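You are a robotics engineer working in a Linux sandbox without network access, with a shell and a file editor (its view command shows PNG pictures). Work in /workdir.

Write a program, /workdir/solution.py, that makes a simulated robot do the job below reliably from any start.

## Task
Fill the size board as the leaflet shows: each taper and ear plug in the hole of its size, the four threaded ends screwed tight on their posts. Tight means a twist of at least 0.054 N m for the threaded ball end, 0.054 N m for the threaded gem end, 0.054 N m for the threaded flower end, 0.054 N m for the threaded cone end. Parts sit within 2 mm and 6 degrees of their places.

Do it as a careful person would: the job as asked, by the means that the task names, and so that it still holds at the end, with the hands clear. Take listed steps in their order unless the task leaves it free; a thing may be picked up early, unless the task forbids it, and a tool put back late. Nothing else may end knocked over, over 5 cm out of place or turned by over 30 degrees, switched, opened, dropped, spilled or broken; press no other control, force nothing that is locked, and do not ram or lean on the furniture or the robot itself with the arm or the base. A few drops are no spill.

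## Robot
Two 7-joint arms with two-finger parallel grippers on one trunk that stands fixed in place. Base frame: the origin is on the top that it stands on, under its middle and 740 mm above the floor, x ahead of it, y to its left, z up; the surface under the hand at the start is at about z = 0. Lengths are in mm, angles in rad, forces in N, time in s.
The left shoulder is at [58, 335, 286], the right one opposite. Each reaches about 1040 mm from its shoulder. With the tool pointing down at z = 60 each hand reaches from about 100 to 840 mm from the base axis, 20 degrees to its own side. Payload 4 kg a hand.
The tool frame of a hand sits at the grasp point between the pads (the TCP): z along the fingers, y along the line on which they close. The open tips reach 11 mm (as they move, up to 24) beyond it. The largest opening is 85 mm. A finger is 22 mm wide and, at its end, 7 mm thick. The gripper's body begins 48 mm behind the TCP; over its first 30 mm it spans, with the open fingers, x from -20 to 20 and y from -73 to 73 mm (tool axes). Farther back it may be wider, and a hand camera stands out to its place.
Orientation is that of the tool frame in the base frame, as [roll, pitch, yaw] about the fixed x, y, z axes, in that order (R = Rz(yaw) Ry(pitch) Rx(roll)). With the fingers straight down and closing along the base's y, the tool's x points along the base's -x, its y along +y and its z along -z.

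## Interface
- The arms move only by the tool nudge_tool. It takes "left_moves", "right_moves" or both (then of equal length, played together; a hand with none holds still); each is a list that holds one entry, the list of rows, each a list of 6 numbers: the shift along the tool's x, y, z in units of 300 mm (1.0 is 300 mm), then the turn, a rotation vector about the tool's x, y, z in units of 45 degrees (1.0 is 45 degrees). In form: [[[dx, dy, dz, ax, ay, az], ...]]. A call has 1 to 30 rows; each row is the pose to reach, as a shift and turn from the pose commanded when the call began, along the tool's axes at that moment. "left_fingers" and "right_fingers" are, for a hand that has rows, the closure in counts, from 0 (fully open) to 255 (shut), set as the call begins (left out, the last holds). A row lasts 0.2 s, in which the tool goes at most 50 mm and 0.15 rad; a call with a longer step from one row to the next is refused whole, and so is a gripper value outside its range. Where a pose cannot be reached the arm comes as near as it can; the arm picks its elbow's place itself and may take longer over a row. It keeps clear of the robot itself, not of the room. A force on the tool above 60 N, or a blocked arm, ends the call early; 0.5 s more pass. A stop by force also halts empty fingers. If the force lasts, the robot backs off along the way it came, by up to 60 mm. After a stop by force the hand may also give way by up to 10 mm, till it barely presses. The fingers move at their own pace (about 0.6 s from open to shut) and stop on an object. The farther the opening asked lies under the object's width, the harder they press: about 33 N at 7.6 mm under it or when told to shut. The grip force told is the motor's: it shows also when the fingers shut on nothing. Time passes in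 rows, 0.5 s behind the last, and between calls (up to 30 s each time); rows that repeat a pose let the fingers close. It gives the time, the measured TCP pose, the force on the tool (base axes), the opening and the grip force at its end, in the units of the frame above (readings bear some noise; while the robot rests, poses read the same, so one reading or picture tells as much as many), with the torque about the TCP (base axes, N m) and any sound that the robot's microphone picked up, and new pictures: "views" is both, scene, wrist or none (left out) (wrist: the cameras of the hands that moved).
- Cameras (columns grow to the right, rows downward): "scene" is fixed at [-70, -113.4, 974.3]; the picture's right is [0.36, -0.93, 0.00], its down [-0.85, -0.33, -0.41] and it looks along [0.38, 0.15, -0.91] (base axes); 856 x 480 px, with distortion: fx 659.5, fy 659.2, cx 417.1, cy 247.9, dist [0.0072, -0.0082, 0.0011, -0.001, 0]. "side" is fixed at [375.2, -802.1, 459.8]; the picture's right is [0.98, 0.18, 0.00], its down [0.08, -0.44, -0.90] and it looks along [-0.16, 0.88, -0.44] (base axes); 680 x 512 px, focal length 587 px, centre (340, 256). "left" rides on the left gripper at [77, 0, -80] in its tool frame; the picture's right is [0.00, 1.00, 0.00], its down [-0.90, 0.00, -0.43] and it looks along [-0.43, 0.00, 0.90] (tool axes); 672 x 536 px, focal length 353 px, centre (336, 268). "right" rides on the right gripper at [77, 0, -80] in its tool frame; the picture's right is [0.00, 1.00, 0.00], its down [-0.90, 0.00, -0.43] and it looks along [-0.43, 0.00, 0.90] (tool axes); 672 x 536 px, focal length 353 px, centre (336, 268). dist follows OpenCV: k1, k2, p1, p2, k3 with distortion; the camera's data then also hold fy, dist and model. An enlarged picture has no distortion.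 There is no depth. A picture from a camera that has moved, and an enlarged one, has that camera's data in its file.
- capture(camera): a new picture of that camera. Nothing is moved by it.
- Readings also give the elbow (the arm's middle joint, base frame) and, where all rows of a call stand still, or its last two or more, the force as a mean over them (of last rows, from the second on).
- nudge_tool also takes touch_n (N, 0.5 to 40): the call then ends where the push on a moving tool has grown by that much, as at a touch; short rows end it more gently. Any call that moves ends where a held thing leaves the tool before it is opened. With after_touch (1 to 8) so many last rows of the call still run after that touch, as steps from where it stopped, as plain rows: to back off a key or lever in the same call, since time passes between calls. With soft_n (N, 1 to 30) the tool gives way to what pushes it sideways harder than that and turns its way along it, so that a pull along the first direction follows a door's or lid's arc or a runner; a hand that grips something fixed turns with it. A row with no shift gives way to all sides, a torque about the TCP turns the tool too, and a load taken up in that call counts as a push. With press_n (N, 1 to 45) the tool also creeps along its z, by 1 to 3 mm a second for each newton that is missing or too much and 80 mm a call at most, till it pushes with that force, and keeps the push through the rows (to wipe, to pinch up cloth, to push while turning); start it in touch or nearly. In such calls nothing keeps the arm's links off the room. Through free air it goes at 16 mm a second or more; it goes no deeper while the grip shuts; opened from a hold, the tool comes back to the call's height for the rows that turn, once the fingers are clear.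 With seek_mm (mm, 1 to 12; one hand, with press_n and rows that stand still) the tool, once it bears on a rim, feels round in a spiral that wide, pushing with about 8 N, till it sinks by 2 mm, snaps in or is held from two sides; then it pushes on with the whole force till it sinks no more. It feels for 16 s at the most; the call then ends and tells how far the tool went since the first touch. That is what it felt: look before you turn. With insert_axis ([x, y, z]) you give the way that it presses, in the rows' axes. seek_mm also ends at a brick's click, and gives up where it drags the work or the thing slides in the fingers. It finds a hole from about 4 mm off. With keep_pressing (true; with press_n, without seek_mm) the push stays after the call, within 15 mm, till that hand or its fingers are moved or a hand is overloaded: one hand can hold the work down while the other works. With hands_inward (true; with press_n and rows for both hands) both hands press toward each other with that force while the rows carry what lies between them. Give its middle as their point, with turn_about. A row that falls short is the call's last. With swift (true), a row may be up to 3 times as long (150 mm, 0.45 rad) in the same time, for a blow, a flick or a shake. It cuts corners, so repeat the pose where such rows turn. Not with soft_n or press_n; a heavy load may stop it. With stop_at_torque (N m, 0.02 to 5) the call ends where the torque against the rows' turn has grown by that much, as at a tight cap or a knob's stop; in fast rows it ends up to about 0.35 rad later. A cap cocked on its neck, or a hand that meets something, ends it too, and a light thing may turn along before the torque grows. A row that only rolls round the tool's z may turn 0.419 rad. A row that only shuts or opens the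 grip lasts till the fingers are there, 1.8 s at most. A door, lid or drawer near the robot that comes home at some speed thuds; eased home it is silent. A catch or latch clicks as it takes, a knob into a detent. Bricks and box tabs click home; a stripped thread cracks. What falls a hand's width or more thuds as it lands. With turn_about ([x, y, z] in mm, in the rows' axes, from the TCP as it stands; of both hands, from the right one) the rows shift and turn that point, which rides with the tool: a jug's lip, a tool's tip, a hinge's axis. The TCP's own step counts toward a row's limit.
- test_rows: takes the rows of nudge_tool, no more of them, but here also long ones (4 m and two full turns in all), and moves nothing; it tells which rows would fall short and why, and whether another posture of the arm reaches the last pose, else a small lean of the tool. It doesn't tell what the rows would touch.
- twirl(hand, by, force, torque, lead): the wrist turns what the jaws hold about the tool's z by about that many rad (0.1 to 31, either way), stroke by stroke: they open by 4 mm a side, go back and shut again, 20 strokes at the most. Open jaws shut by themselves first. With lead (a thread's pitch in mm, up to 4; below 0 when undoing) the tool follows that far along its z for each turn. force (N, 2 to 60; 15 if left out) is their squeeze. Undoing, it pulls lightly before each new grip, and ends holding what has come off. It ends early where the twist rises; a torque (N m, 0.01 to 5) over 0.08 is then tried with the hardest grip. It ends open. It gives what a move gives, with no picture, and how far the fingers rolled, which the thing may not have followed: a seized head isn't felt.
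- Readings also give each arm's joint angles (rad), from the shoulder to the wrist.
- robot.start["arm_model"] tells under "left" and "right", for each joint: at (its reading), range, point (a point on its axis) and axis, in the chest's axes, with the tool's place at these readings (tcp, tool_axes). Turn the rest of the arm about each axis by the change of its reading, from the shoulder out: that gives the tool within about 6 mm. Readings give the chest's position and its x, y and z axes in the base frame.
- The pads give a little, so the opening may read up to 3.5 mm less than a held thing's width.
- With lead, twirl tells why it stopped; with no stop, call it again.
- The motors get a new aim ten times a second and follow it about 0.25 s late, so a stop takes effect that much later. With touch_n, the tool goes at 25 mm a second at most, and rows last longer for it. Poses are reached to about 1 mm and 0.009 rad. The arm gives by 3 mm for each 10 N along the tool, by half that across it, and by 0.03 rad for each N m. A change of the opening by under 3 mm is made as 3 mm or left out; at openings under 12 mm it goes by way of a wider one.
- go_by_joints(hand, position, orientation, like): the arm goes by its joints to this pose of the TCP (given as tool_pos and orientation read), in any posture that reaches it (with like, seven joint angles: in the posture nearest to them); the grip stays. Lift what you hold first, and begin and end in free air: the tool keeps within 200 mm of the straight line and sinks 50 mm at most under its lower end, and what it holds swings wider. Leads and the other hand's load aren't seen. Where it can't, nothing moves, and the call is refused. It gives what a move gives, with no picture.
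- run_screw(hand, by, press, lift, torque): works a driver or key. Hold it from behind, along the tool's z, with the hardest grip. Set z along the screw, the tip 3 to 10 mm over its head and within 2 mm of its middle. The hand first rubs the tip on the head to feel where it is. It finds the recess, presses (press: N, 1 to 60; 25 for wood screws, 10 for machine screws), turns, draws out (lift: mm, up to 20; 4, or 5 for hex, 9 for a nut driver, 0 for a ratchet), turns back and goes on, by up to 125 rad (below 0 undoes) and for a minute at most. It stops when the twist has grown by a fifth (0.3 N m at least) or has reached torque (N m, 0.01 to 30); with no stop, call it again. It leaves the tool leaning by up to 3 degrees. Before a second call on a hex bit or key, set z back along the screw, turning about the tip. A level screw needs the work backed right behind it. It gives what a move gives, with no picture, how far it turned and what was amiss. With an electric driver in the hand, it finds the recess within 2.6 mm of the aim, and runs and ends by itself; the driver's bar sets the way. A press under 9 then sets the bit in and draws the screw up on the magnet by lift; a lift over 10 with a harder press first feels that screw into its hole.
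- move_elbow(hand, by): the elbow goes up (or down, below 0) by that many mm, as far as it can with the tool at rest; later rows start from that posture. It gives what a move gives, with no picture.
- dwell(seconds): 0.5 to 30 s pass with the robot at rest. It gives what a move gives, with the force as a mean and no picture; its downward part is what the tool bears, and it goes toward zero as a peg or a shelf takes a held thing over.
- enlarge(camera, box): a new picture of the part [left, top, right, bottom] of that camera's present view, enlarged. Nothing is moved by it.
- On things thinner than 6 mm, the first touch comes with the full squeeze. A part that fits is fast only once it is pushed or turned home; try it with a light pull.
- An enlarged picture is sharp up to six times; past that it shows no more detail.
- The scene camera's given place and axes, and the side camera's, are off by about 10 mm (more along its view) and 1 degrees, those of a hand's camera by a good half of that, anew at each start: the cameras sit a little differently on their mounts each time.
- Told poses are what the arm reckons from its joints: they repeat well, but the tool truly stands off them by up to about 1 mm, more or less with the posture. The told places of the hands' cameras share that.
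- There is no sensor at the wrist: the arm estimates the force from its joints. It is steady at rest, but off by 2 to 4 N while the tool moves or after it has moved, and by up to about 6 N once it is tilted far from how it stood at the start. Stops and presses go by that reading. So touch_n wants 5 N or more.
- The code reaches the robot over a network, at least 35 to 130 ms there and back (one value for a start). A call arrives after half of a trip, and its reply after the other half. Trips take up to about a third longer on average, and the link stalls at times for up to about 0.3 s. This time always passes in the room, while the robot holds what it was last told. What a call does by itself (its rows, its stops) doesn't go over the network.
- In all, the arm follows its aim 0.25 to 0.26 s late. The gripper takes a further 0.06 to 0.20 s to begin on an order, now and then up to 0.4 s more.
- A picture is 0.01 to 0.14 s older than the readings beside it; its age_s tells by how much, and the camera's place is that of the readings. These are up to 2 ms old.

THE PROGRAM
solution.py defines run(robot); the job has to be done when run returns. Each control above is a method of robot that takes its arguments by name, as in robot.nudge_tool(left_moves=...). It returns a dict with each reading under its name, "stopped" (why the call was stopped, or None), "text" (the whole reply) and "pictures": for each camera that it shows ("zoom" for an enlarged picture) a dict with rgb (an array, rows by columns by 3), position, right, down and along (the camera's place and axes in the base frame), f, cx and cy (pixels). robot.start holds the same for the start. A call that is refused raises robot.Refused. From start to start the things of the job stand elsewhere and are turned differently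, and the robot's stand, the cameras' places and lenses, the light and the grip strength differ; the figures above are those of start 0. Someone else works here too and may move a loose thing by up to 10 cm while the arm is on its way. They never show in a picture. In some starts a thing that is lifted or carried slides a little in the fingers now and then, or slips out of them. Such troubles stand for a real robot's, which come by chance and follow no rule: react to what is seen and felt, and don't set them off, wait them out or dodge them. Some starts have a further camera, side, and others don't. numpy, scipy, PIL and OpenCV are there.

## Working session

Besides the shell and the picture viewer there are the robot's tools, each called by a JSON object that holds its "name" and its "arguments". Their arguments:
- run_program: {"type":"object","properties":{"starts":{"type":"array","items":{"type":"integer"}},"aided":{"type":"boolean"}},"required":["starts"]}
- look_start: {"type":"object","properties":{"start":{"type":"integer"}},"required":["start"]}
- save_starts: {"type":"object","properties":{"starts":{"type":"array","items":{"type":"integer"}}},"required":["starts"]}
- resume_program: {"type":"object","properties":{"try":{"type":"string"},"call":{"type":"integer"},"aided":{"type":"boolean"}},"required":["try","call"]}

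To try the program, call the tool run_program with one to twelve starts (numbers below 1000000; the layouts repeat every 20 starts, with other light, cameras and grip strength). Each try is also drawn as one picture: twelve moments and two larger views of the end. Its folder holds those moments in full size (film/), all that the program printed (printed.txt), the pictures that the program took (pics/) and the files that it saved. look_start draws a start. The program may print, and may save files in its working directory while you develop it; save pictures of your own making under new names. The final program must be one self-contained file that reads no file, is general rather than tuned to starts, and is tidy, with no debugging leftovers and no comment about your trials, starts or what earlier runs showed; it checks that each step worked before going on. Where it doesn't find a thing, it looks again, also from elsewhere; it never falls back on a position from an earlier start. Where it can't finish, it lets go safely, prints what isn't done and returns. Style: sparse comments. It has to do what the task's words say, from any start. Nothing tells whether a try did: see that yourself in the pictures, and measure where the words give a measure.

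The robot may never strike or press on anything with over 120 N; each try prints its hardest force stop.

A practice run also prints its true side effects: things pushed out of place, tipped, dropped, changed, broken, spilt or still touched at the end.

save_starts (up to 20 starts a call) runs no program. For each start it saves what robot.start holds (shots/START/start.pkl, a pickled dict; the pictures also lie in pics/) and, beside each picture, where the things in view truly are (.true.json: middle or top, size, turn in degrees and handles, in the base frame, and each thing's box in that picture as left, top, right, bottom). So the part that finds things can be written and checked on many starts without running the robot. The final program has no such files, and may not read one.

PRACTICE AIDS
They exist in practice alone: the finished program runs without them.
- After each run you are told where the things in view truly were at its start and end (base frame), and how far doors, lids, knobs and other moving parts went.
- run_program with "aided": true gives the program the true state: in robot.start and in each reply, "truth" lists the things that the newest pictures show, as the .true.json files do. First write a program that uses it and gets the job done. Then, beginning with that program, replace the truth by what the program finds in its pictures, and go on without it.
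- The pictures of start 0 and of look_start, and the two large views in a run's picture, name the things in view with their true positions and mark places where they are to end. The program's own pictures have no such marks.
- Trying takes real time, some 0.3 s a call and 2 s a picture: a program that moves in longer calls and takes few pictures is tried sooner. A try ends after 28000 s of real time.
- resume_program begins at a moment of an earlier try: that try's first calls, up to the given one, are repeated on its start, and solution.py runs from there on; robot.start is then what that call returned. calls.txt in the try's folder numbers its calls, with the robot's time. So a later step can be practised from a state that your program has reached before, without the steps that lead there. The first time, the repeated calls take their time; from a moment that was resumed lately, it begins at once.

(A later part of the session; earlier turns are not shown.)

View /workdir/tmp/sc0.png

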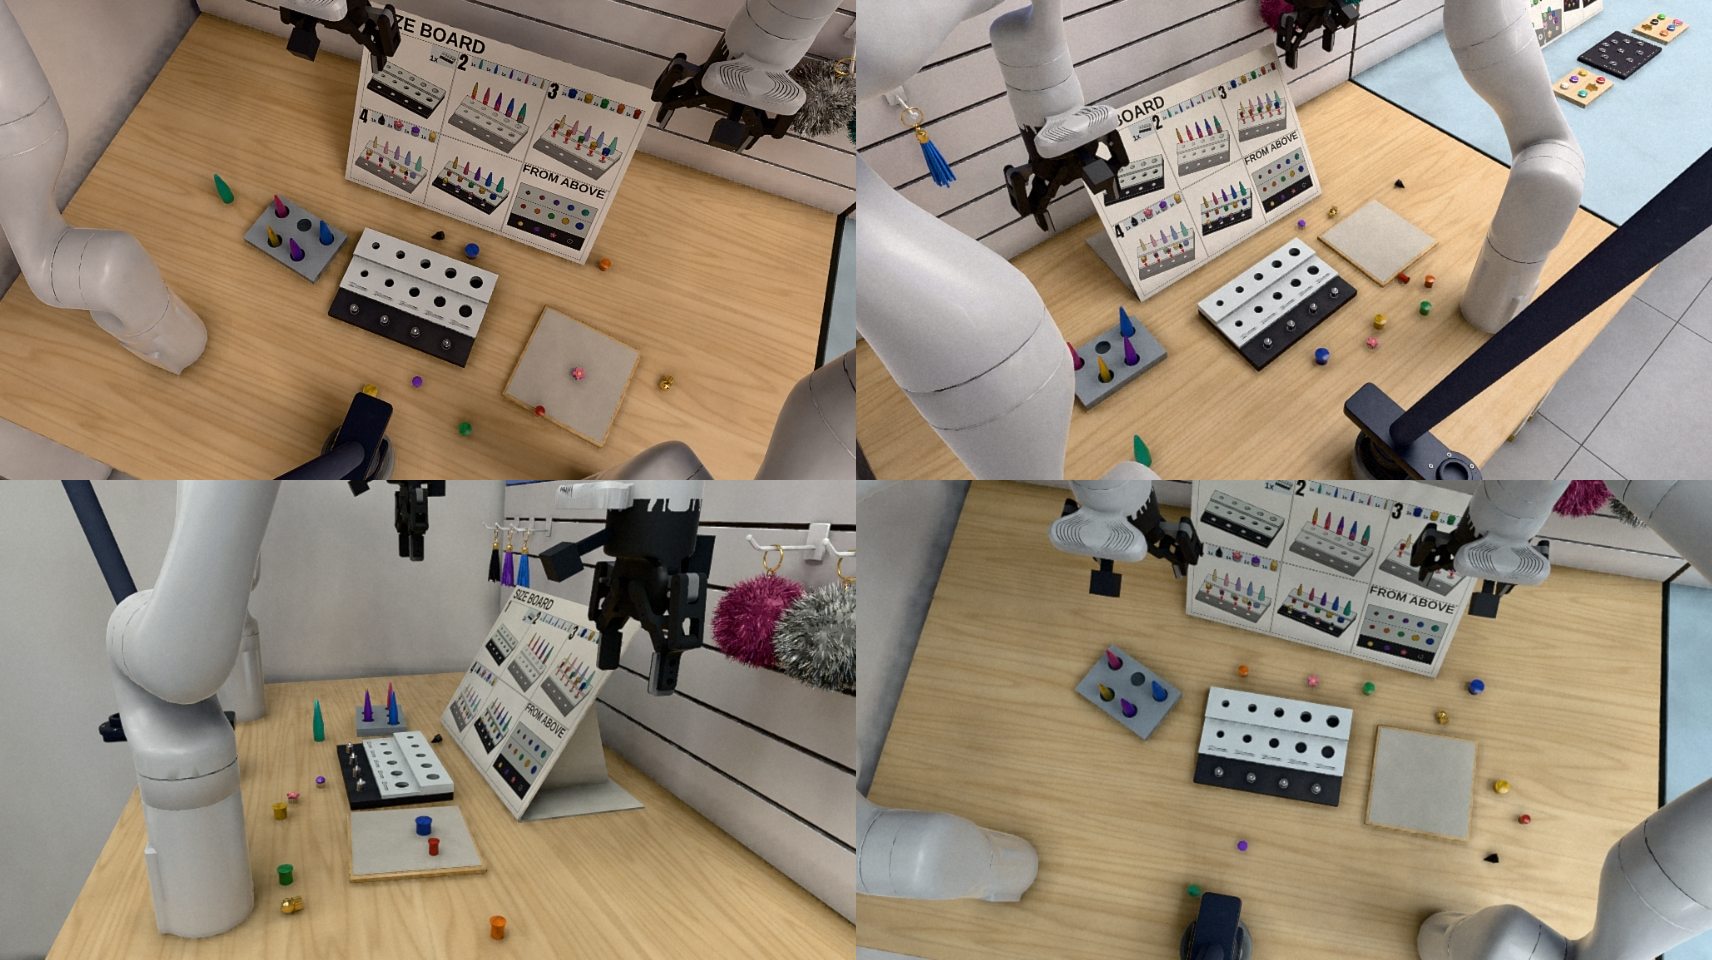

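View /workdir/tmp/sc1.png

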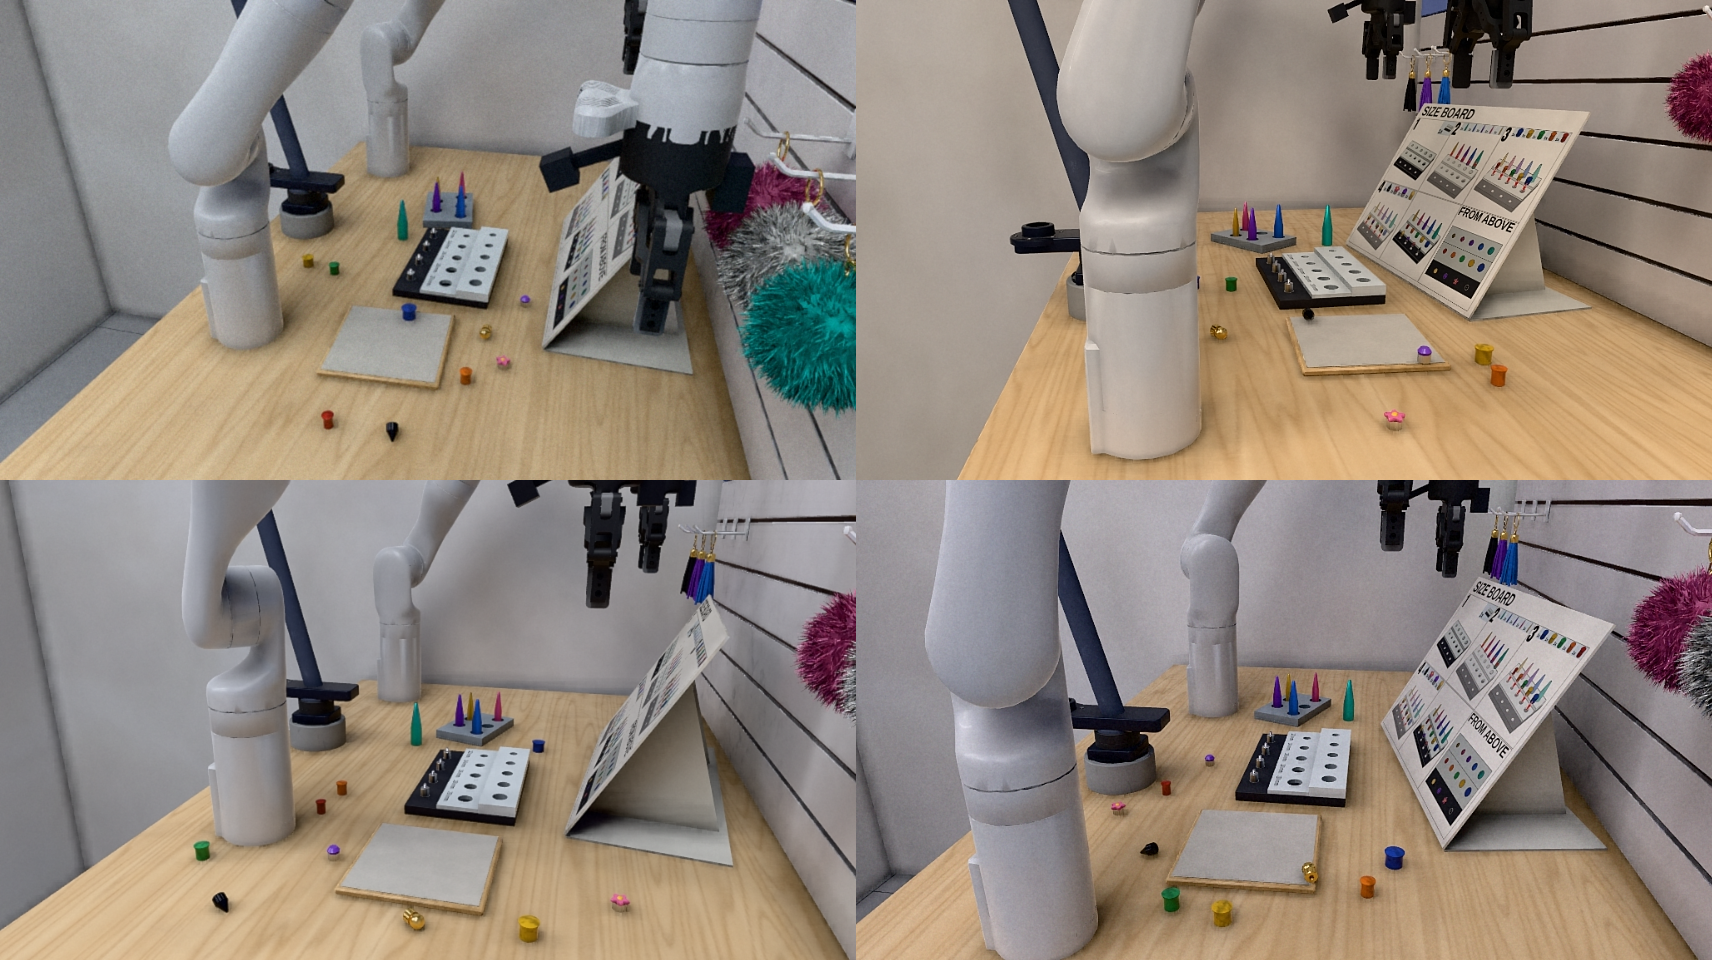

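```bash
cd /workdir; python3 -c "
import json,pickle
for i in range(8,20):
    t=json.load(open(f'shots/{i}/pics/000_scene.true.json'))
    s=pickle.load(open(f'shots/{i}/start.pkl','rb'))
    P=s['pictures']
    if i>8: print('START',i,s['left_tool_pos'],s['right_tool_pos'],P['scene']['position'], 'side' in P and P['side']['position'])
    for o in t['things']:
        if 'keyring' in o['name']: continue
        n=(o['name'].split()+[''])[1] or o['name']
        if n=='taper' and o['size'][0] in (14,16,18): continue
        if i==8 and n in ('taper','ear','ball','gem','flower','cone'): continue
        print('  ',n,*[int(v) for v in o['centre']],'|',int(o['size'][0]),'|',int(o['yaw']),o['tilt'],'' if o.get('box') else 'HID',end=';')
    print()
"
```

```text
   leaflet 561 25 133 | 420 | -92 0 ;   tassel 649 400 305 | 31 | -86 90 HID;
START 9 [422.0, 183.6, 338.3] [433.3, -152.7, 268.5] [-111.3  390.7  782.5] [ 256.2 -845.2  332.5]
   taper 261 249 37 | 12 | -80 0 ;   ear 60 69 10 | 14 | -137 0 ;   ear 270 -267 19 | 16 | -13 0 ;   ear 324 -365 10 | 18 | -151 0 ;   ear 220 -208 19 | 20 | -131 0 ;   taper 160 237 39 | 20 | 61 0 HID;   ear 418 -205 10 | 22 | 148 0 ;   ball 266 -182 16 | 15 | 167 89 ;   gem 275 -315 8 | 16 | 95 0 ;   flower 128 117 7 | 19 | -136 0 ;   cone 85 -172 6 | 14 | 87 116 ;   tassel 599 350 305 | 31 | -86 90 HID;
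START 10 [425.1, 175.1, 349.8] [430.3, -162.4, 273.5] [ -57.3 -112.   962.4] [ 463.1 -784.7  404.1]
   taper 350 340 37 | 12 | -127 0 ;   ear 419 -87 10 | 14 | -106 0 ;   ear 276 -323 10 | 16 | 2 0 ;   ear 91 -150 10 | 18 | 57 0 ;   ear 141 -38 10 | 20 | 119 0 ;   taper 199 171 39 | 20 | -106 0 ;   ear 425 -137 10 | 22 | 175 0 ;   ball 76 -66 7 | 15 | 103 88 ;   gem 431 10 8 | 16 | -42 0 ;   flower 398 -213 7 | 19 | -136 0 ;   cone 187 -110 5 | 14 | 62 115 ;
START 11 [376.1, 15.8, 277.8] [375.6, -265.1, 345.9] [ 281.  -658.7  872.1] [ -67.8 -911.5  431. ]
   taper 206 181 37 | 12 | -73 0 ;   ear 391 -305 10 | 14 | 114 0 ;   ear 435 -283 10 | 16 | 41 0 ;   ear 372 -220 10 | 18 | 23 0 ;   ear 422 -227 10 | 20 | 110 0 ;   taper 393 78 39 | 20 | -149 0 ;   ear 417 -371 10 | 22 | 178 0 ;   ball 167 -226 7 | 15 | -147 88 ;   gem 418 -476 8 | 16 | 19 0 ;   flower 146 -94 7 | 19 | 76 0 ;   cone 163 -402 16 | 14 | 35 86 ;   board 305 -80 14 | 224 | -90 0 ;   leaflet 579 -107 133 | 420 | -86 0 ;
START 12 [418.9, 188.7, 272.0] [482.9, -249.4, 275.1] [-232.1  348.2  806.2] [  47.8 -903.9  396.1]
   taper 246 206 37 | 12 | -83 0 ;   ear 104 -243 10 | 14 | -155 0 ;   ear 139 -230 10 | 16 | -92 0 ;   ear 368 -387 10 | 18 | -116 0 ;   ear 189 -1 10 | 20 | -144 0 ;   taper 410 70 39 | 20 | 48 0 ;   ear 264 -185 19 | 22 | 135 0 ;   ball 399 -268 7 | 15 | 176 88 ;   gem 421 -58 8 | 16 | -95 0 ;   flower 425 -1 7 | 19 | -62 0 ;   cone 462 -359 6 | 14 | 140 115 ;   tassel 649 300 305 | 31 | -86 90 ;   leaflet 573 -79 133 | 420 | -87 0 ;
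START 13 [467.7, 277.4, 278.9] [367.2, -82.2, 346.8] [ 145.2 -654.3  563.6] [-430.1 -876.   349.6]
   taper 238 335 37 | 12 | -92 0 ;   ear 77 29 10 | 14 | -119 0 HID;   ear 407 -152 10 | 16 | -78 0 ;   ear 198 -58 10 | 18 | -159 0 ;   ear 122 36 10 | 20 | -170 0 ;   taper 417 -13 39 | 20 | -6 0 ;   ear 357 -239 19 | 22 | -37 0 ;   ball 157 -120 7 | 15 | 37 88 ;   gem 181 -206 8 | 16 | -21 0 ;   flower 189 37 7 | 19 | 124 0 ;   cone 175 -13 6 | 14 | 43 115 ;   tassel 649 400 305 | 31 | -86 90 ;   tassel 649 490 305 | 31 | -91 90 ;
START 14 [456.2, 59.6, 252.0] [467.1, -277.7, 268.7] [-371.5  416.5  643.7] [ 513.  -797.4  361.5]
   taper 268 238 37 | 12 | -92 0 HID;   ear 229 -328 19 | 14 | 90 0 ;   ear 198 -235 8 | 16 | -90 86 ;   ear 432 -70 10 | 18 | -24 0 ;   ear 303 -392 10 | 20 | 105 0 ;   taper 146 14 39 | 20 | -165 0 ;   ear 48 -168 10 | 22 | 153 0 ;   ball 135 -147 7 | 15 | 176 88 ;   gem 201 -186 7 | 16 | -74 86 ;   flower 243 -252 16 | 19 | -64 0 ;   cone 139 -335 6 | 14 | 131 115 ;   leaflet 567 -68 133 | 420 | -88 0 ;
START 15 [431.5, 455.2, 297.4] [456.7, -53.6, 249.8] [ 399.1 -776.5  376.7] [ -31.7    7.1 1056.1]
   taper 272 311 37 | 12 | -78 0 ;   ear 157 -6 10 | 14 | -135 0 ;   ear 159 249 10 | 16 | 63 0 ;   ear 144 -103 10 | 18 | 1 0 ;   ear 199 -44 10 | 20 | -105 0 ;   taper 184 403 39 | 20 | 116 0 ;   ear 433 -196 10 | 22 | -62 0 ;   ball 285 -286 7 | 15 | 45 90 ;   gem 156 73 8 | 16 | 70 0 ;   flower 54 -126 7 | 19 | 103 0 ;   cone 278 -189 16 | 14 | 115 88 ;   tassel 649 490 305 | 31 | -91 90 ;   tassel 649 400 305 | 31 | -86 90 ;
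START 16 [426.5, 337.0, 329.8] [454.3, -73.0, 246.1] [-63.  139.1 955.6] [ 479.4 -658.1  507. ]
   taper 284 354 37 | 12 | -77 0 ;   ear 133 -8 10 | 14 | -134 0 ;   ear 269 -139 19 | 16 | 89 0 ;   ear 196 -251 10 | 18 | -7 0 ;   ear 123 30 10 | 20 | 82 0 ;   taper 155 266 39 | 20 | 58 0 ;   ear 427 -224 10 | 22 | -140 0 ;   ball 45 -219 7 | 15 | 87 88 ;   gem 420 -98 8 | 16 | -87 0 ;   flower 205 -80 16 | 19 | 12 0 ;   cone 128 214 6 | 14 | -174 115 ;   tassel 599 450 305 | 31 | -86 90 HID;
START 17 [542.6, -24.1, 294.5] [456.9, -501.6, 340.5] [ 492.  -958.7  450. ] [ -40.9 -213.9 1051.5]
   taper 295 163 37 | 12 | -103 0 ;   ear 175 -75 10 | 14 | 160 0 ;   ear 90 -149 10 | 16 | 142 0 ;   ear 462 -304 10 | 18 | -36 0 ;   ear 446 -148 10 | 20 | -116 0 ;   taper 177 183 39 | 20 | 114 0 ;   ear 308 -446 10 | 22 | -98 0 ;   ball 169 -366 7 | 15 | -137 88 ;   gem 165 -306 8 | 16 | -95 0 ;   flower 365 -336 16 | 19 | -46 0 ;   cone 360 -279 16 | 14 | 74 88 ;   leaflet 588 -29 133 | 420 | -92 0 ;
START 18 [432.1, 454.3, 305.1] [376.0, 13.1, 301.1] [  88.5 -816.5  335.1] [-172.6  134.8 1023. ]
   taper 282 369 37 | 12 | -86 0 ;   ear 410 -166 10 | 14 | -170 0 ;   ear 155 52 10 | 16 | 39 0 ;   ear 422 -89 10 | 18 | -113 0 ;   ear 131 -218 10 | 20 | 153 0 ;   taper 137 293 39 | 20 | -102 0 ;   ear 98 49 10 | 22 | 166 0 HID;   ball 352 -290 7 | 15 | -179 88 ;   gem 288 -278 8 | 16 | 60 0 ;   flower 215 -285 7 | 19 | 90 0 ;   cone 404 -263 6 | 14 | -85 115 ;   tassel 649 490 305 | 31 | -91 90 ;   tassel 649 400 305 | 31 | -86 90 ;
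START 19 [447.8, 102.7, 295.6] [487.6, -240.7, 284.6] [-110.7 -441.1  858.1] [ 367.5 -775.4  517.2]
   taper 345 247 37 | 12 | -121 0 ;   ear 414 -149 10 | 14 | -81 0 ;   ear 90 -47 10 | 16 | -76 0 ;   ear 191 -58 10 | 18 | 155 0 ;   ear 146 -197 10 | 20 | 52 0 ;   taper 127 26 39 | 20 | -54 0 ;   ear 454 -264 10 | 22 | 14 0 HID;   ball 463 -94 7 | 15 | 51 88 ;   gem 463 -20 8 | 16 | 174 0 ;   flower 257 -310 16 | 19 | -98 0 HID;   cone 142 -249 6 | 14 | -80 115 HID;   leaflet 599 -19 133 | 420 | -89 0 ;
```

View /workdir/tmp/sc2.png

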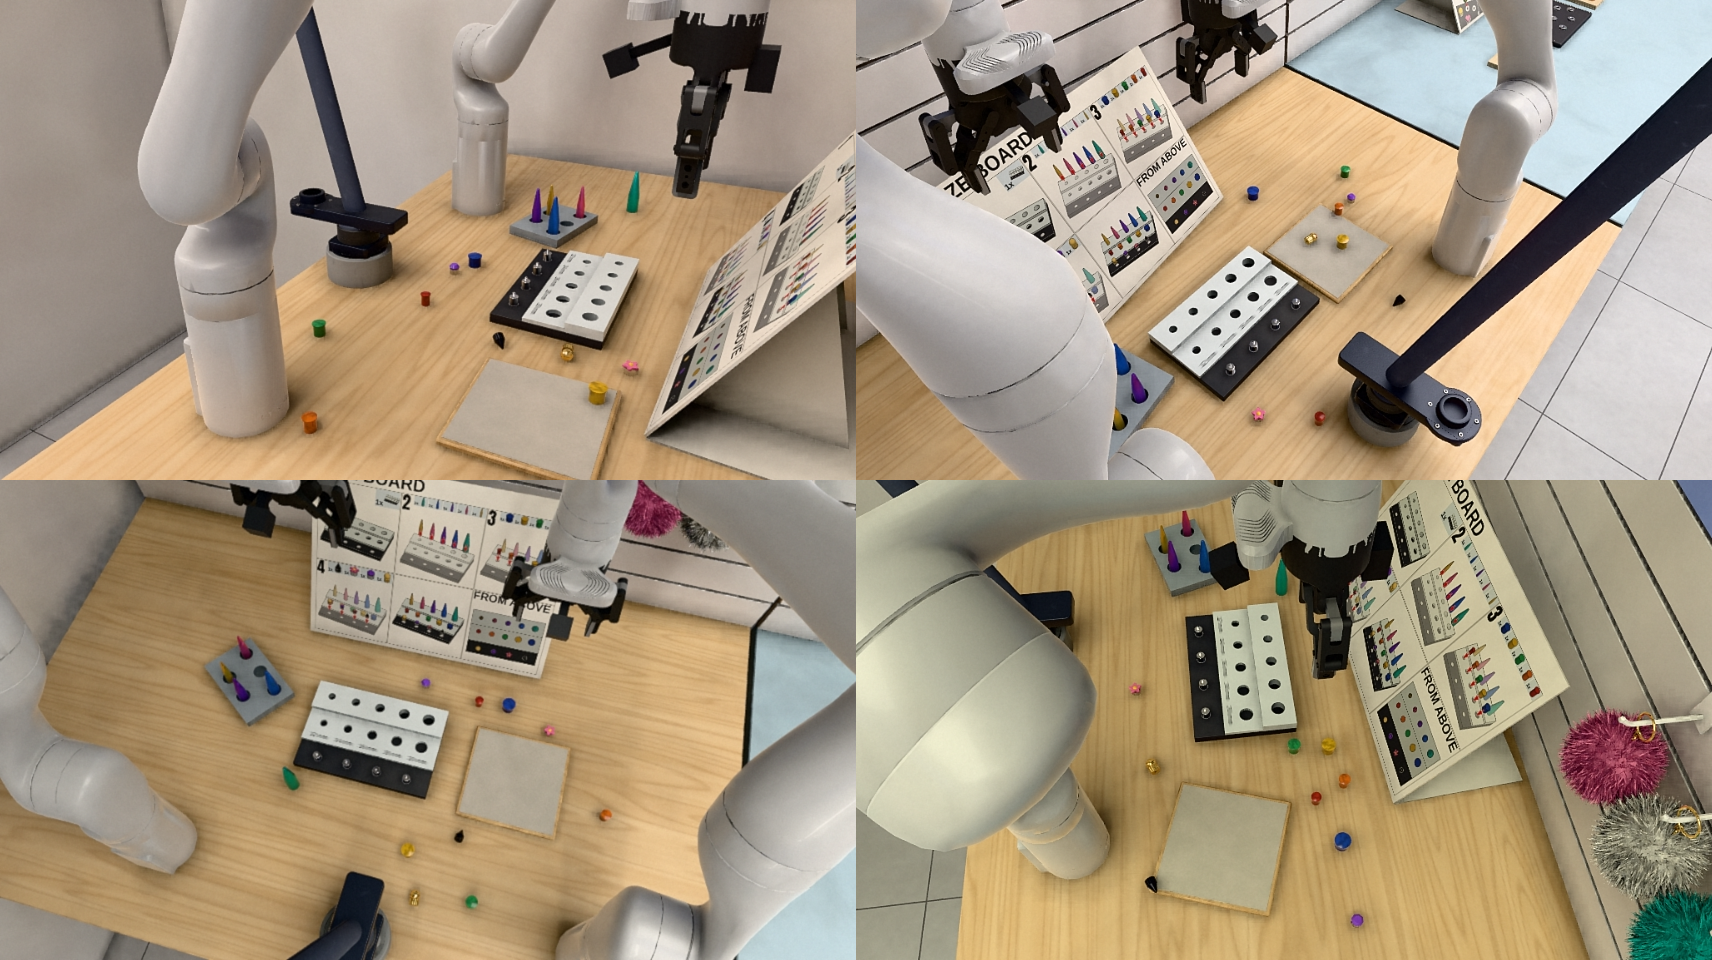

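View /workdir/tmp/sc3.png

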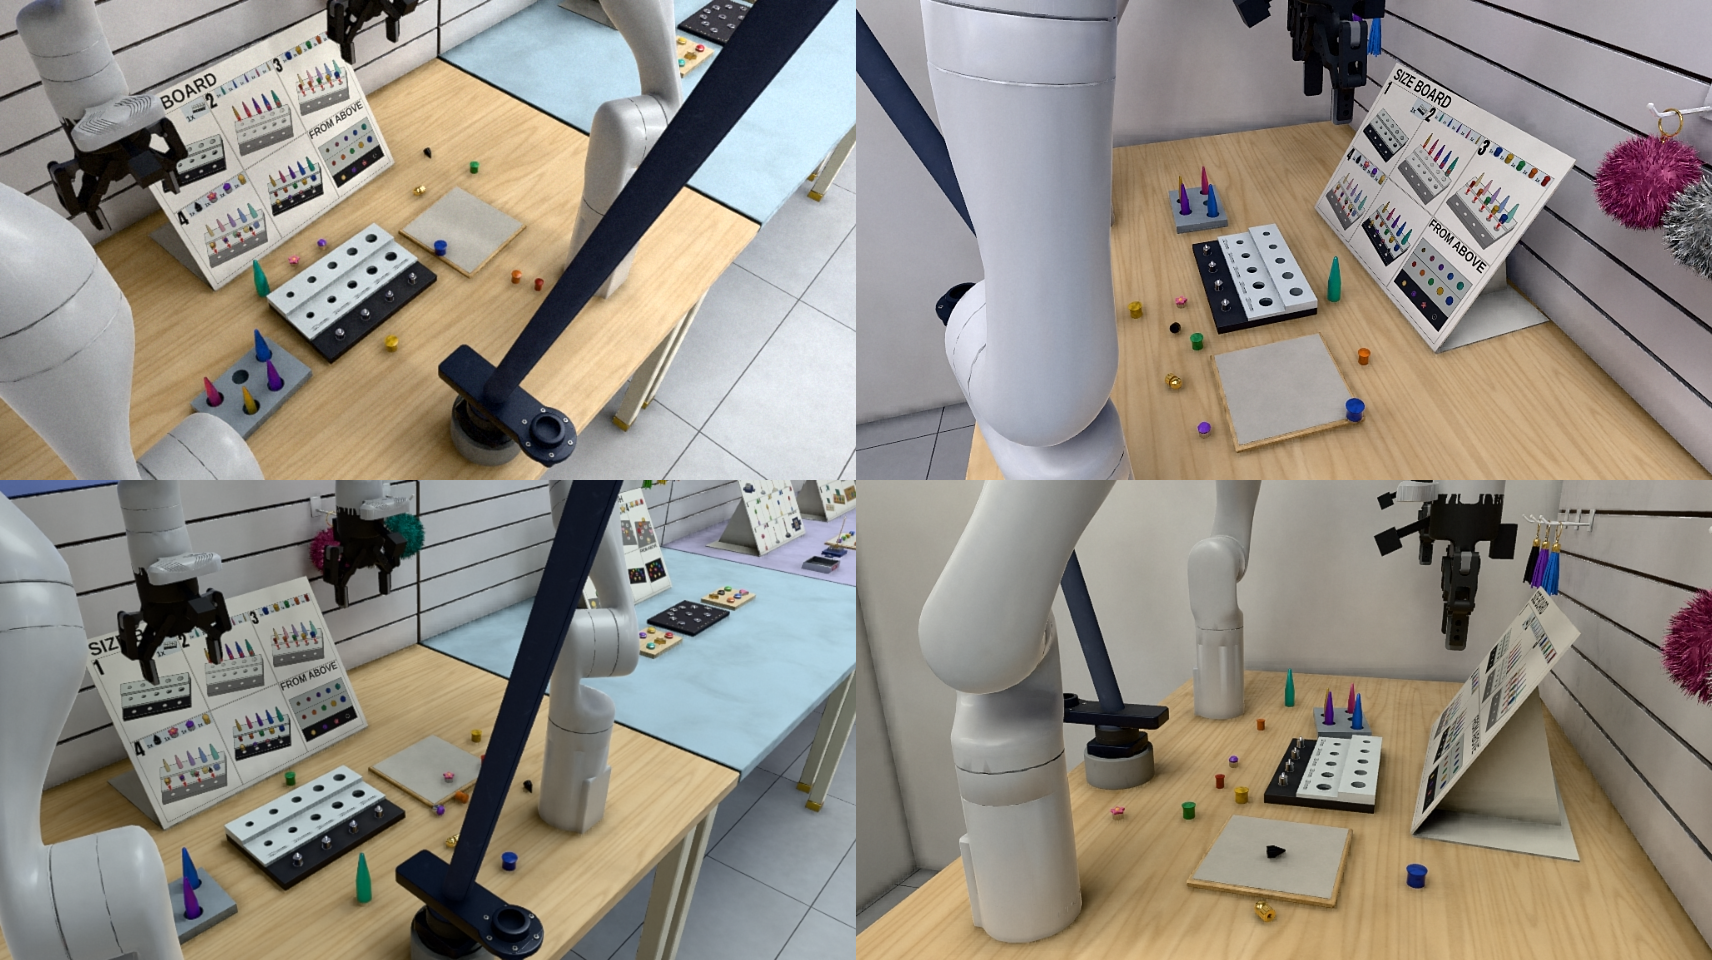

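View /workdir/tmp/sc4.png

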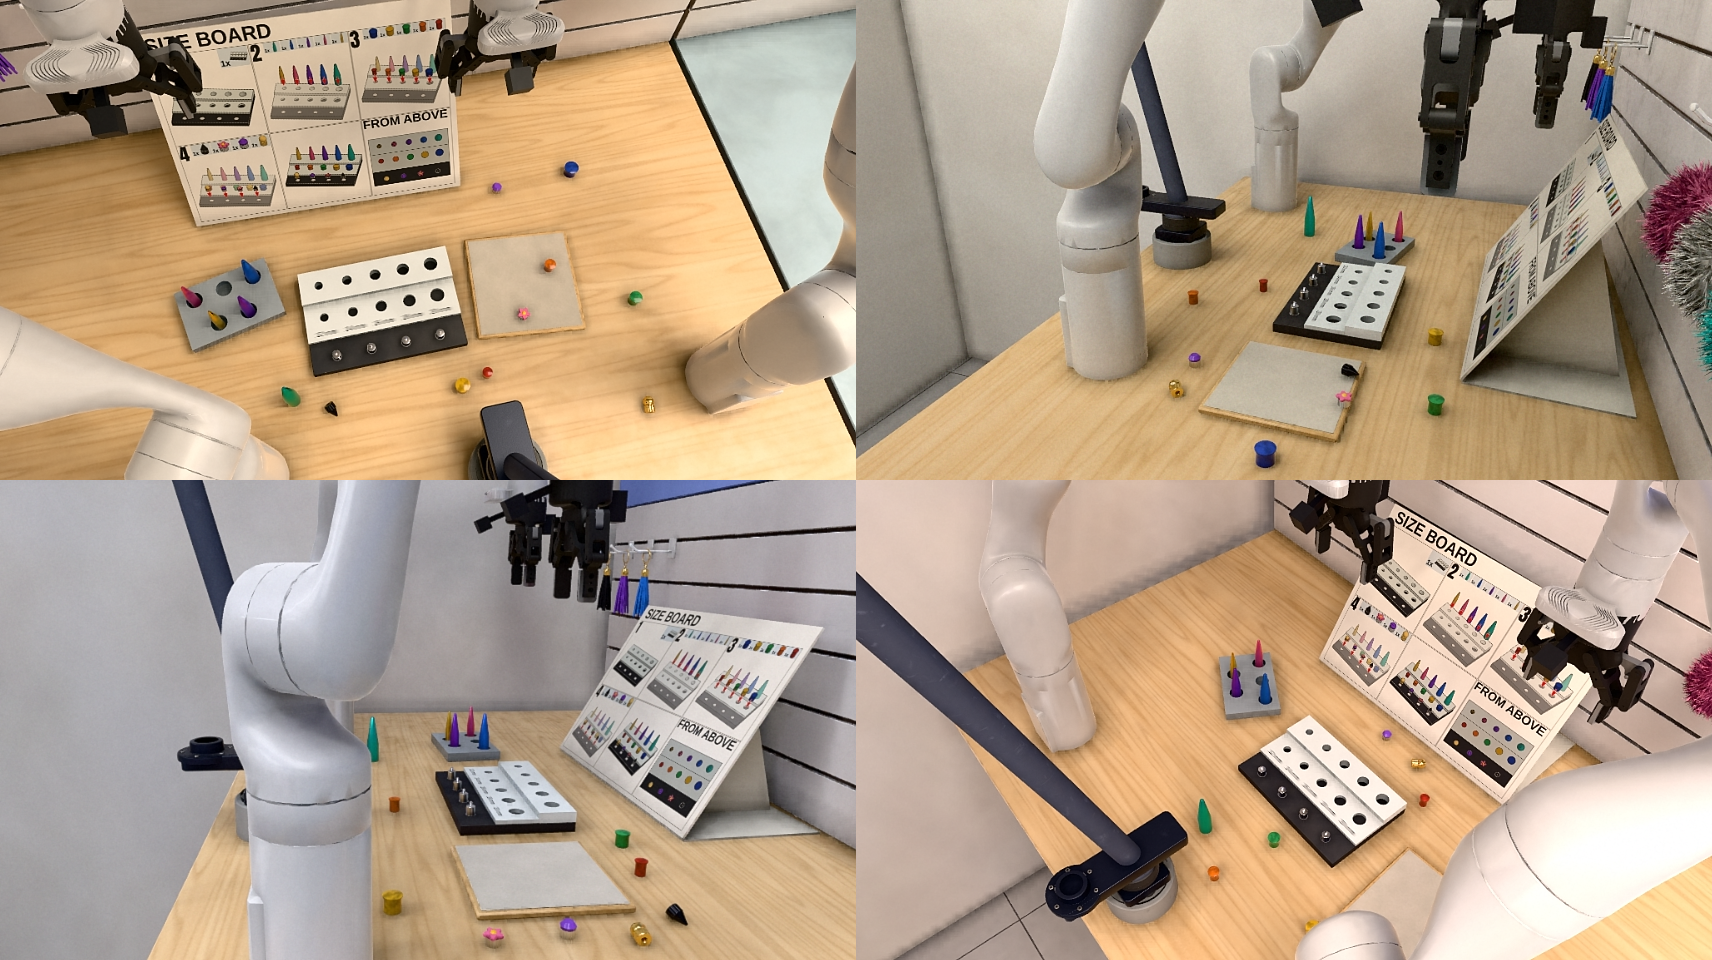

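```bash
cd /workdir; cat > devlib.py <<'EOF'
import numpy as np, pickle, os, time
from scipy.spatial.transform import Rotation as Rot
def rpy(o): return Rot.from_euler('xyz', o).as_matrix()
def rz(a): return Rot.from_euler('z', a).as_matrix()
def ry(a): return Rot.from_euler('y', a).as_matrix()
def rx(a): return Rot.from_euler('x', a).as_matrix()
DOWN=np.diag([-1.,1,-1])
class Dev:
    def __init__(s, robot):
        s.r=robot; s.last=robot.start; s.log=[]
    def pose(s,h): return np.array(s.last[h+'_tool_pos']), rpy(s.last[h+'_orientation'])
    def rows(s,h,p,R,step=45,astep=0.14):
        p0,R0=s.pose(h)
        R=R0 if R is None else R
        d=R0.T@(np.array(p,float)-p0); rv=Rot.from_matrix(R0.T@R).as_rotvec()
        n=int(max(1,np.ceil(np.linalg.norm(d)/step),np.ceil(np.linalg.norm(rv)/astep)))
        return [list(map(float,np.r_[d*k/n/300, rv*k/n/(np.pi/4)])) for k in range(1,n+1)]
    def move(s,h,p,R=None,step=45,astep=0.14,fingers=None,hold=0,**kw):
        while True:
            rows=s.rows(h,p,R,step,astep)
            more=len(rows)+hold>30
            rows=rows[:30] if more else rows+[rows[-1]]*hold
            a={h+'_moves':[rows]}
            if fingers is not None: a[h+'_fingers']=int(fingers)
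            s.last=s.r.nudge_tool(**a,**kw)
            if s.last['stopped']: print('STOPPED',s.last['stopped']); break
            if not more: break
        return s.last
    def grip(s,h,c,n=4):
        s.last=s.r.nudge_tool(**{h+'_moves':[[[0]*6]*n],h+'_fingers':int(c)}); return s.last
    def cap(s,c,tag=''):
        r=s.r.capture(camera=c); s.log.append((tag,c,r,s.last)); return r
    def zoom(s,c,box,tag=''):
        r=s.r.enlarge(camera=c,box=[float(b) for b in box]); s.log.append((tag,c,r,s.last)); return r
    def save(s,name='log.pkl'): pickle.dump(s.log,open(name,'wb'))
def proj(pic,P):
    d=np.asarray(P,float)-pic['position']
    z=d@pic['along']
    return np.stack([pic['cx']+pic['f']*(d@pic['right'])/z, pic['cy']+pic['f']*(d@pic['down'])/z],-1)
def look_pose(target,dist,R):
    cam=np.array([77,0,-80.]); al=np.array([-0.431,0,0.902])
    return np.array(target,float)-R@(cam+al*dist)
EOF
cat > solution.py <<'EOF'
import sys,os,time
sys.path.insert(0,'/workdir')
from devlib import *
def run(robot):
    print(os.getcwd(), [a for a in dir(robot) if not a.startswith('_')])
    print(robot.start['truth'])
    d=Dev(robot)
    t=time.time()
    r=d.move('left',[380,300,330],DOWN); print(r['text'],time.time()-t)
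    # leaflet
    R=ry(-0.35)@DOWN
    r=d.move('right',[400,-20,260],R,views='wrist'); print(r['text'],time.time()-t, r.keys())
    r=d.zoom('right',[100,50,572,430]); print(r['text'],time.time()-t,{k:(v if k!='rgb' else v.shape) for k,v in r['pictures']['zoom'].items()})
    R=ry(0.445)@DOWN
    p=look_pose([270,30,20],230,R); print(p)
    r=d.move('right',p,R,views='wrist'); print(r['text'],time.time()-t); print(r['truth'])
    r=d.zoom('right',[136,108,536,428])
    R=ry(-0.3)@DOWN
    p=look_pose([270,30,20],230,R); print(p)
    r=d.move('right',p,R,views='wrist'); print(r['text'],time.time()-t)
    r=d.zoom('right',[136,108,536,428])
    for tg in ([266,-377,7],[229,-252,16],[155,-213,19]):
        R=DOWN
        p=look_pose(tg,160,R); print(p)
        d.move('right',[p[0],p[1],150],R)
        r=d.move('right',p,R,views='wrist'); print(r['text'],time.time()-t)
        r=d.zoom('right',[280,223,392,313])
    d.save()
EOF
```

```text
(no output)
```

{"name": "run_program", "arguments": {"starts": [0], "aided": true}}

```text
start 0: the program ran to its end; ended at 18 s after 16 calls; force stops 0; side effects: none; picture: runs/002_start0/film.png
truly, at the start (base frame, mm): stretching taper middle [259.0, 260.0, 37.0], turned -101.0 degrees; stone ear plug middle [155.0, -213.0, 19.0], turned -93.0 degrees; stretching taper middle [311.0, 273.0, 38.0], turned -101.0 degrees; stone ear plug middle [416.0, -243.0, 10.0], turned 41.0 degrees; stretching taper middle [251.0, 216.0, 40.0], turned -101.0 degrees; stone ear plug middle [95.0, -123.0, 10.0], turned 100.0 degrees; stretching taper middle [293.0, 185.0, 41.0], turned -101.0 degrees; stone ear plug middle [94.0, 23.0, 10.0], turned -87.0 degrees; stretching taper middle [306.0, 375.0, 39.0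], turned -107.0 degrees; stone ear plug middle [360.0, -39.0, 10.0], turned -171.0 degrees; threaded ball end middle [266.0, -377.0, 7.0], turned -106.0 degrees; threaded gem end middle [133.0, -35.0, 8.0], turned -20.0 degrees; threaded flower end middle [229.0, -252.0, 16.0], turned 164.0 degrees; threaded cone end middle [367.0, 23.0, 6.0], turned 89.0 degrees; pompom keyring middle [599.0, -310.0, 309.0], turned -94.0 degrees; pompom keyring middle [599.0, -400.0, 309.0], turned -89.0 degrees
truly, at the end (base frame, mm): stretching taper middle [259.0, 260.0, 37.0], turned -101.0 degrees; stone ear plug middle [155.0, -213.0, 19.0], turned -93.0 degrees; stretching taper middle [311.0, 273.0, 38.0], turned -101.0 degrees; stone ear plug middle [416.0, -243.0, 10.0], turned 41.0 degrees; stretching taper middle [251.0, 216.0, 40.0], turned -101.0 degrees; stone ear plug middle [95.0, -123.0, 10.0], turned 100.0 degrees; stretching taper middle [293.0, 185.0, 41.0], turned -101.0 degrees; stone ear plug middle [94.0, 23.0, 10.0], turned -87.0 degrees; stretching taper middle [306.0, 375.0, 39.0], turned -107.0 degrees; stone ear plug middle [360.0, -39.0, 10.0], turned -171.0 degrees; threaded ball end middle [266.0, -377.0, 7.0], turned -106.0 degrees; threaded gem end middle [133.0, -35.0, 8.0], turned -20.0 degrees; threaded flower end middle [229.0, -252.0, 16.0], turned 164.0 degrees; threaded cone end middle [367.0, 23.0, 6.0], turned 89.0 degrees; felt jewellery pad middle [231.0, -244.0, 5.0], turned -97.0 degrees; size board middle [255.0, 20.0, 14.0], turned -90.0 degrees
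.731, 0.073, 1.358, 2.972]
left_elbow: [77.0, 359.1, 704.9]
right_tool_pos: [273.5, -377.5, 71.1]
right_orientation: [-3.135, -0.002, 3.14]
right_contact_force: [-0.3, -1.2, 2.2]
right_torque: [0.13, -0.02, 0.04]
right_gripper_width: 85.1
right_gripper_force: 0.1
right_joint angles: [-0.892, 0.497, -0.894, 2.524, 0.962, 0.482, 2.299]
right_elbow: [177.0, -487.9, 658.1]
right joints allow a turn about the tool's z of: [6.109, -1.222]
chest position: [-0.1, 0.0, 285.9]
chest axes: [[1.0, 0.0, 0.0], [0.0, 1.0, 0.0], [0.0, 0.0, 1.0]] 5.947589874267578
[ 237.04 -252.     80.32]
clock: 15.9
left_tool_pos: [379.2, 300.1, 330.2]
left_orientation: [3.141, 0.0, 3.142]
left_contact_force: [-0.5, -0.3, 0.0]
left_torque: [0.11, -0.07, 0.12]
left_gripper_width: 85.1
left_gripper_force: 0.1
left_joint angles: [-0.787, 0.091, -0.944, 1.73, 0.075, 1.358, 2.971]
left_elbow: [78.1, 359.0, 705.1]
right_tool_pos: [238.9, -251.5, 104.0]
right_orientation: [-3.14, -0.008, 3.14]
right_contact_force: [-1.0, -0.2, 2.2]
right_torque: [0.03, -0.04, 0.05]
right_gripper_width: 85.1
right_gripper_force: 0.1
right_joint angles: [-0.618, 0.677, -1.501, 2.527, 0.974, 0.85, 1.499]
right_elbow: [264.9, -489.0, 617.9]
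right hand out of reach, approached as far as the arm can: row 2 (row 2: joint 4 at its end (1 is at the shoulder); short by 24.0 mm and 0.0 rad)
right joints allow a turn about the tool's z of: [5.236, -2.094]
chest position: [-0.1, 0.0, 285.9]
chest axes: [[1.0, 0.0, 0.0], [0.0, 1.0, 0.0], [0.0, 0.0, 1.0]] 7.93318772315979
[ 163.04 -213.     83.32]
clock: 17.6
left_tool_pos: [379.2, 300.2, 330.2]
left_orientation: [3.141, 0.0, 3.142]
left_contact_force: [-0.4, -0.2, 0.3]
left_torque: [0.11, -0.09, 0.11]
left_gripper_width: 85.1
left_gripper_force: 0.1
left_joint angles: [-0.787, 0.091, -0.944, 1.73, 0.075, 1.358, 2.971]
left_elbow: [76.9, 358.9, 704.9]
right_tool_pos: [221.9, -240.7, 115.6]
right_orientation: [-3.138, -0.009, 3.14]
right_contact_force: [-0.7, -0.5, 1.4]
right_torque: [0.21, 0.1, 0.04]
right_gripper_width: 85.1
right_gripper_force: 0.1
right_joint angles: [-0.606, 0.567, -1.52, 2.534, 0.85, 0.787, 1.553]
right_elbow: [235.0, -465.0, 643.9]
right hand out of reach, approached as far as the arm can: row 1 (row 1: joint 4 at its end (1 is at the shoulder); short by 35.0 mm and 0.0 rad)
right joints allow a turn about the tool's z of: [5.411, -2.094]
chest position: [-0.1, 0.0, 285.9]
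chest axes: [[1.0, 0.0, 0.0], [0.0, 1.0, 0.0], [0.0, 0.0, 1.0]] 9.06145429611206
```

```bash
cd /workdir; ls runs/002_start0 runs/002_start0/pics; cat runs/002_start0/calls.txt | cut -c1-200; grep -v "^left_\|^right_\|^chest" runs/002_start0/printed.txt | cut -c1-700 | head -40; cat runs/002_start0/pics/*zoom*.json
```

```text
runs/002_start0:
calls.txt
film
film.png
log.pkl
pics
printed.txt
solution.py

runs/002_start0/pics:
000_left.json
000_left.png
000_right.json
000_right.png
000_scene.json
000_scene.png
000_side.json
000_side.png
002_right.json
002_right.png
003_zoom.json
003_zoom.png
004_right.json
004_right.png
005_zoom.json
005_zoom.png
006_right.json
006_right.png
008_zoom.json
008_zoom.png
010_right.json
010_right.png
011_zoom.json
011_zoom.png
014_right.json
014_right.png
015_zoom.json
015_zoom.png
017_right.json
017_right.png
018_zoom.json
018_zoom.png
1 1.2 s nudge_tool
2 3.0 s nudge_tool
3 3.1 s enlarge
4 4.9 s nudge_tool
5 5.0 s enlarge
6 6.8 s nudge_tool
7 6.9 s enlarge
8 10.2 s nudge_tool
9 11.3 s nudge_tool
10 11.7 s enlarge
11 13.2 s nudge_tool
12 15.9 s nudge_tool
13 16.0 s enlarge
14 16.8 s nudge_tool
15 17.6 s nudge_tool
16 17.7 s enlarge
/workdir/runs/002_start0 ['Refused', 'start']
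[{'name': 'stretching taper', 'centre': [259.0, 260.0, 37.0], 'size': [12.0, 12.0, 65.0], 'yaw': -101.0, 'tilt': 0, 'foot_top_z': [4.0, 69.0]}, {'name': 'stone ear plug', 'centre': [155.0, -213.0, 19.0], 'size': [14.0, 14.0, 20.0], 'yaw': -93.0, 'tilt': 0, 'foot_top_z': [9.0, 29.0]}, {'name': 'stretching taper', 'centre': [311.0, 273.0, 38.0], 'size': [14.0, 14.0, 68.0], 'yaw': -101.0, 'tilt': 0, 'foot_top_z': [4.0, 72.0]}, {'name': 'stone ear plug', 'centre': [416.0, -243.0, 10.0], 'size': [16.0, 16.0, 20.0], 'yaw': 41.0, 'tilt': 0, 'foot_top_z': [0.0, 20.0]}, {'name': 'stretching taper', 'centre': [251.0, 216.0, 40.0], 'size': [16.0, 16.0, 72.0], 'yaw': -101.0, 'tilt': 0, 'foot_top_z': [4.
clock: 1.2
left joints allow a turn about the tool's z of: [1.222, -5.934]
clock: 3.0
right joints allow a turn about the tool's z of: [5.061, -1.745]
1.41 times; it has an f, cx and cy of its own 1.8209202289581299 {'position': array([299.5, -20. , 309. ]), 'right': array([1.5e-03, 1.0e+00, 5.0e-04]), 'down': array([ 0.6996, -0.0014,  0.7146]), 'along': array([ 0.7146, -0.0008, -0.6996]), 'f': 497.5, 'cx': 336.0, 'cy': 307.5, 'age_s': 0.041, 'rgb': (536, 672, 3)}
[304.8913874  30.        144.5727883]
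clock: 4.9
right joints allow a turn about the tool's z of: [6.283, -1.745]
[{'name': 'stretching taper', 'centre': [259.0, 260.0, 37.0], 'size': [12.0, 12.0, 65.0], 'yaw': -101.0, 'tilt': 0, 'foot_top_z': [4.0, 69.0]}, {'name': 'stone ear plug', 'centre': [155.0, -213.0, 19.0], 'size': [14.0, 14.0, 20.0], 'yaw': -93.0, 'tilt': 0, 'foot_top_z': [9.0, 29.0]}, {'name': 'stretching taper', 'centre': [311.0, 273.0, 38.0], 'size': [14.0, 14.0, 68.0], 'yaw': -101.0, 'tilt': 0, 'foot_top_z': [4.0, 72.0]}, {'name': 'stone ear plug', 'centre': [416.0, -243.0, 10.0], 'size': [16.0, 16.0, 20.0], 'yaw': 41.0, 'tilt': 0, 'foot_top_z': [0.0, 20.0]}, {'name': 'stretching taper', 'centre': [251.0, 216.0, 40.0], 'size': [16.0, 16.0, 72.0], 'yaw': -101.0, 'tilt': 0, 'foot_top_z': [4.
[211.19139795  30.         135.22732673]
clock: 6.8
right joints allow a turn about the tool's z of: [5.585, -2.443]
[ 274.04 -377.     71.32]
clock: 11.3
right joints allow a turn about the tool's z of: [6.109, -1.222]
[ 237.04 -252.     80.32]
clock: 15.9
right hand out of reach, approached as far as the arm can: row 2 (row 2: joint 4 at its end (1 is at the shoulder); short by 24.0 mm and 0.0 rad)
right joints allow a turn about the tool's z of: [5.236, -2.094]
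[ 163.04 -213.     83.32]
clock: 17.6
right hand out of reach, approached as far as the arm can: row 1 (row 1: joint 4 at its end (1 is at the shoulder); short by 35.0 mm and 0.0 rad)
right joints allow a turn about the tool's z of: [5.411, -2.094]
{"position": [299.5, -20.0, 309.0], "right": [0.0015, 1.0, 0.0005], "down": [0.6996, -0.0014, 0.7146], "along": [0.7146, -0.0008, -0.6996], "f": 497.5, "cx": 336.0, "cy": 307.5, "age_s": 0.041}{"position": [270.0, 29.6, 250.4], "right": [-0.0041, 1.0, -0.0028], "down": [1.0, 0.0039, -0.0029], "along": [-0.0029, -0.0028, -1.0], "f": 590.8, "cx": 336.0, "cy": 268.0, "age_s": 0.036}{"position": [112.9, 28.3, 188.0], "right": [0.0021, 1.0, 0.0035], "down": [0.7325, -0.004, 0.6807], "along": [0.6807, 0.0012, -0.7325], "f": 590.8, "cx": 336.0, "cy": 268.0, "age_s": 0.035}{"position": [196.3, -377.2, 151.4], "right": [0.0013, 1.0, -0.0098], "down": [0.9023, 0.0031, 0.4311], "along": [0.4311, -0.0094, -0.9023], "f": 2100.5, "cx": 336.0, "cy": 268.0, "age_s": 0.046}{"position": [162.2, -251.7, 184.8], "right": [0.0012, 1.0, -0.0035], "down": [0.9065, 0.0004, 0.4222], "along": [0.4222, -0.0037, -0.9065], "f": 2100.5, "cx": 336.0, "cy": 268.0, "age_s": 0.032}{"position": [145.0, -241.4, 196.1], "right": [0.0011, 1.0, -0.0048], "down": [0.9065, 0.0011, 0.4223], "along": [0.4223, -0.0048, -0.9065], "f": 2100.5, "cx": 336.0, "cy": 268.0, "age_s": 0.038}
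```

```bash
cd /workdir; cat > mont.py <<'EOF'
#!/usr/bin/env python3
"""mont.py out cols scale files..."""
import sys,cv2,numpy as np,os
out,cols,sc=sys.argv[1],int(sys.argv[2]),float(sys.argv[3])
ims=[]
for f in sys.argv[4:]:
    im=cv2.imread(f); im=cv2.resize(im,None,fx=sc,fy=sc,interpolation=cv2.INTER_AREA if sc<1 else cv2.INTER_CUBIC)
    cv2.putText(im,os.path.basename(f)[:-4],(3,14),0,0.45,(0,0,255),1); ims.append(im)
h=max(i.shape[0] for i in ims); w=max(i.shape[1] for i in ims)
rows=-(-len(ims)//cols)
M=np.zeros((rows*h,cols*w,3),np.uint8)
for k,i in enumerate(ims): M[k//cols*h:k//cols*h+i.shape[0],k%cols*w:k%cols*w+i.shape[1]]=i
cv2.imwrite(out,M)
EOF
chmod +x mont.py; P=runs/002_start0/pics; ./mont.py tmp/m.png 3 1 $P/003_zoom.png $P/005_zoom.png $P/008_zoom.png $P/011_zoom.png $P/015_zoom.png $P/010_right.png
```

```text
(no output)
```

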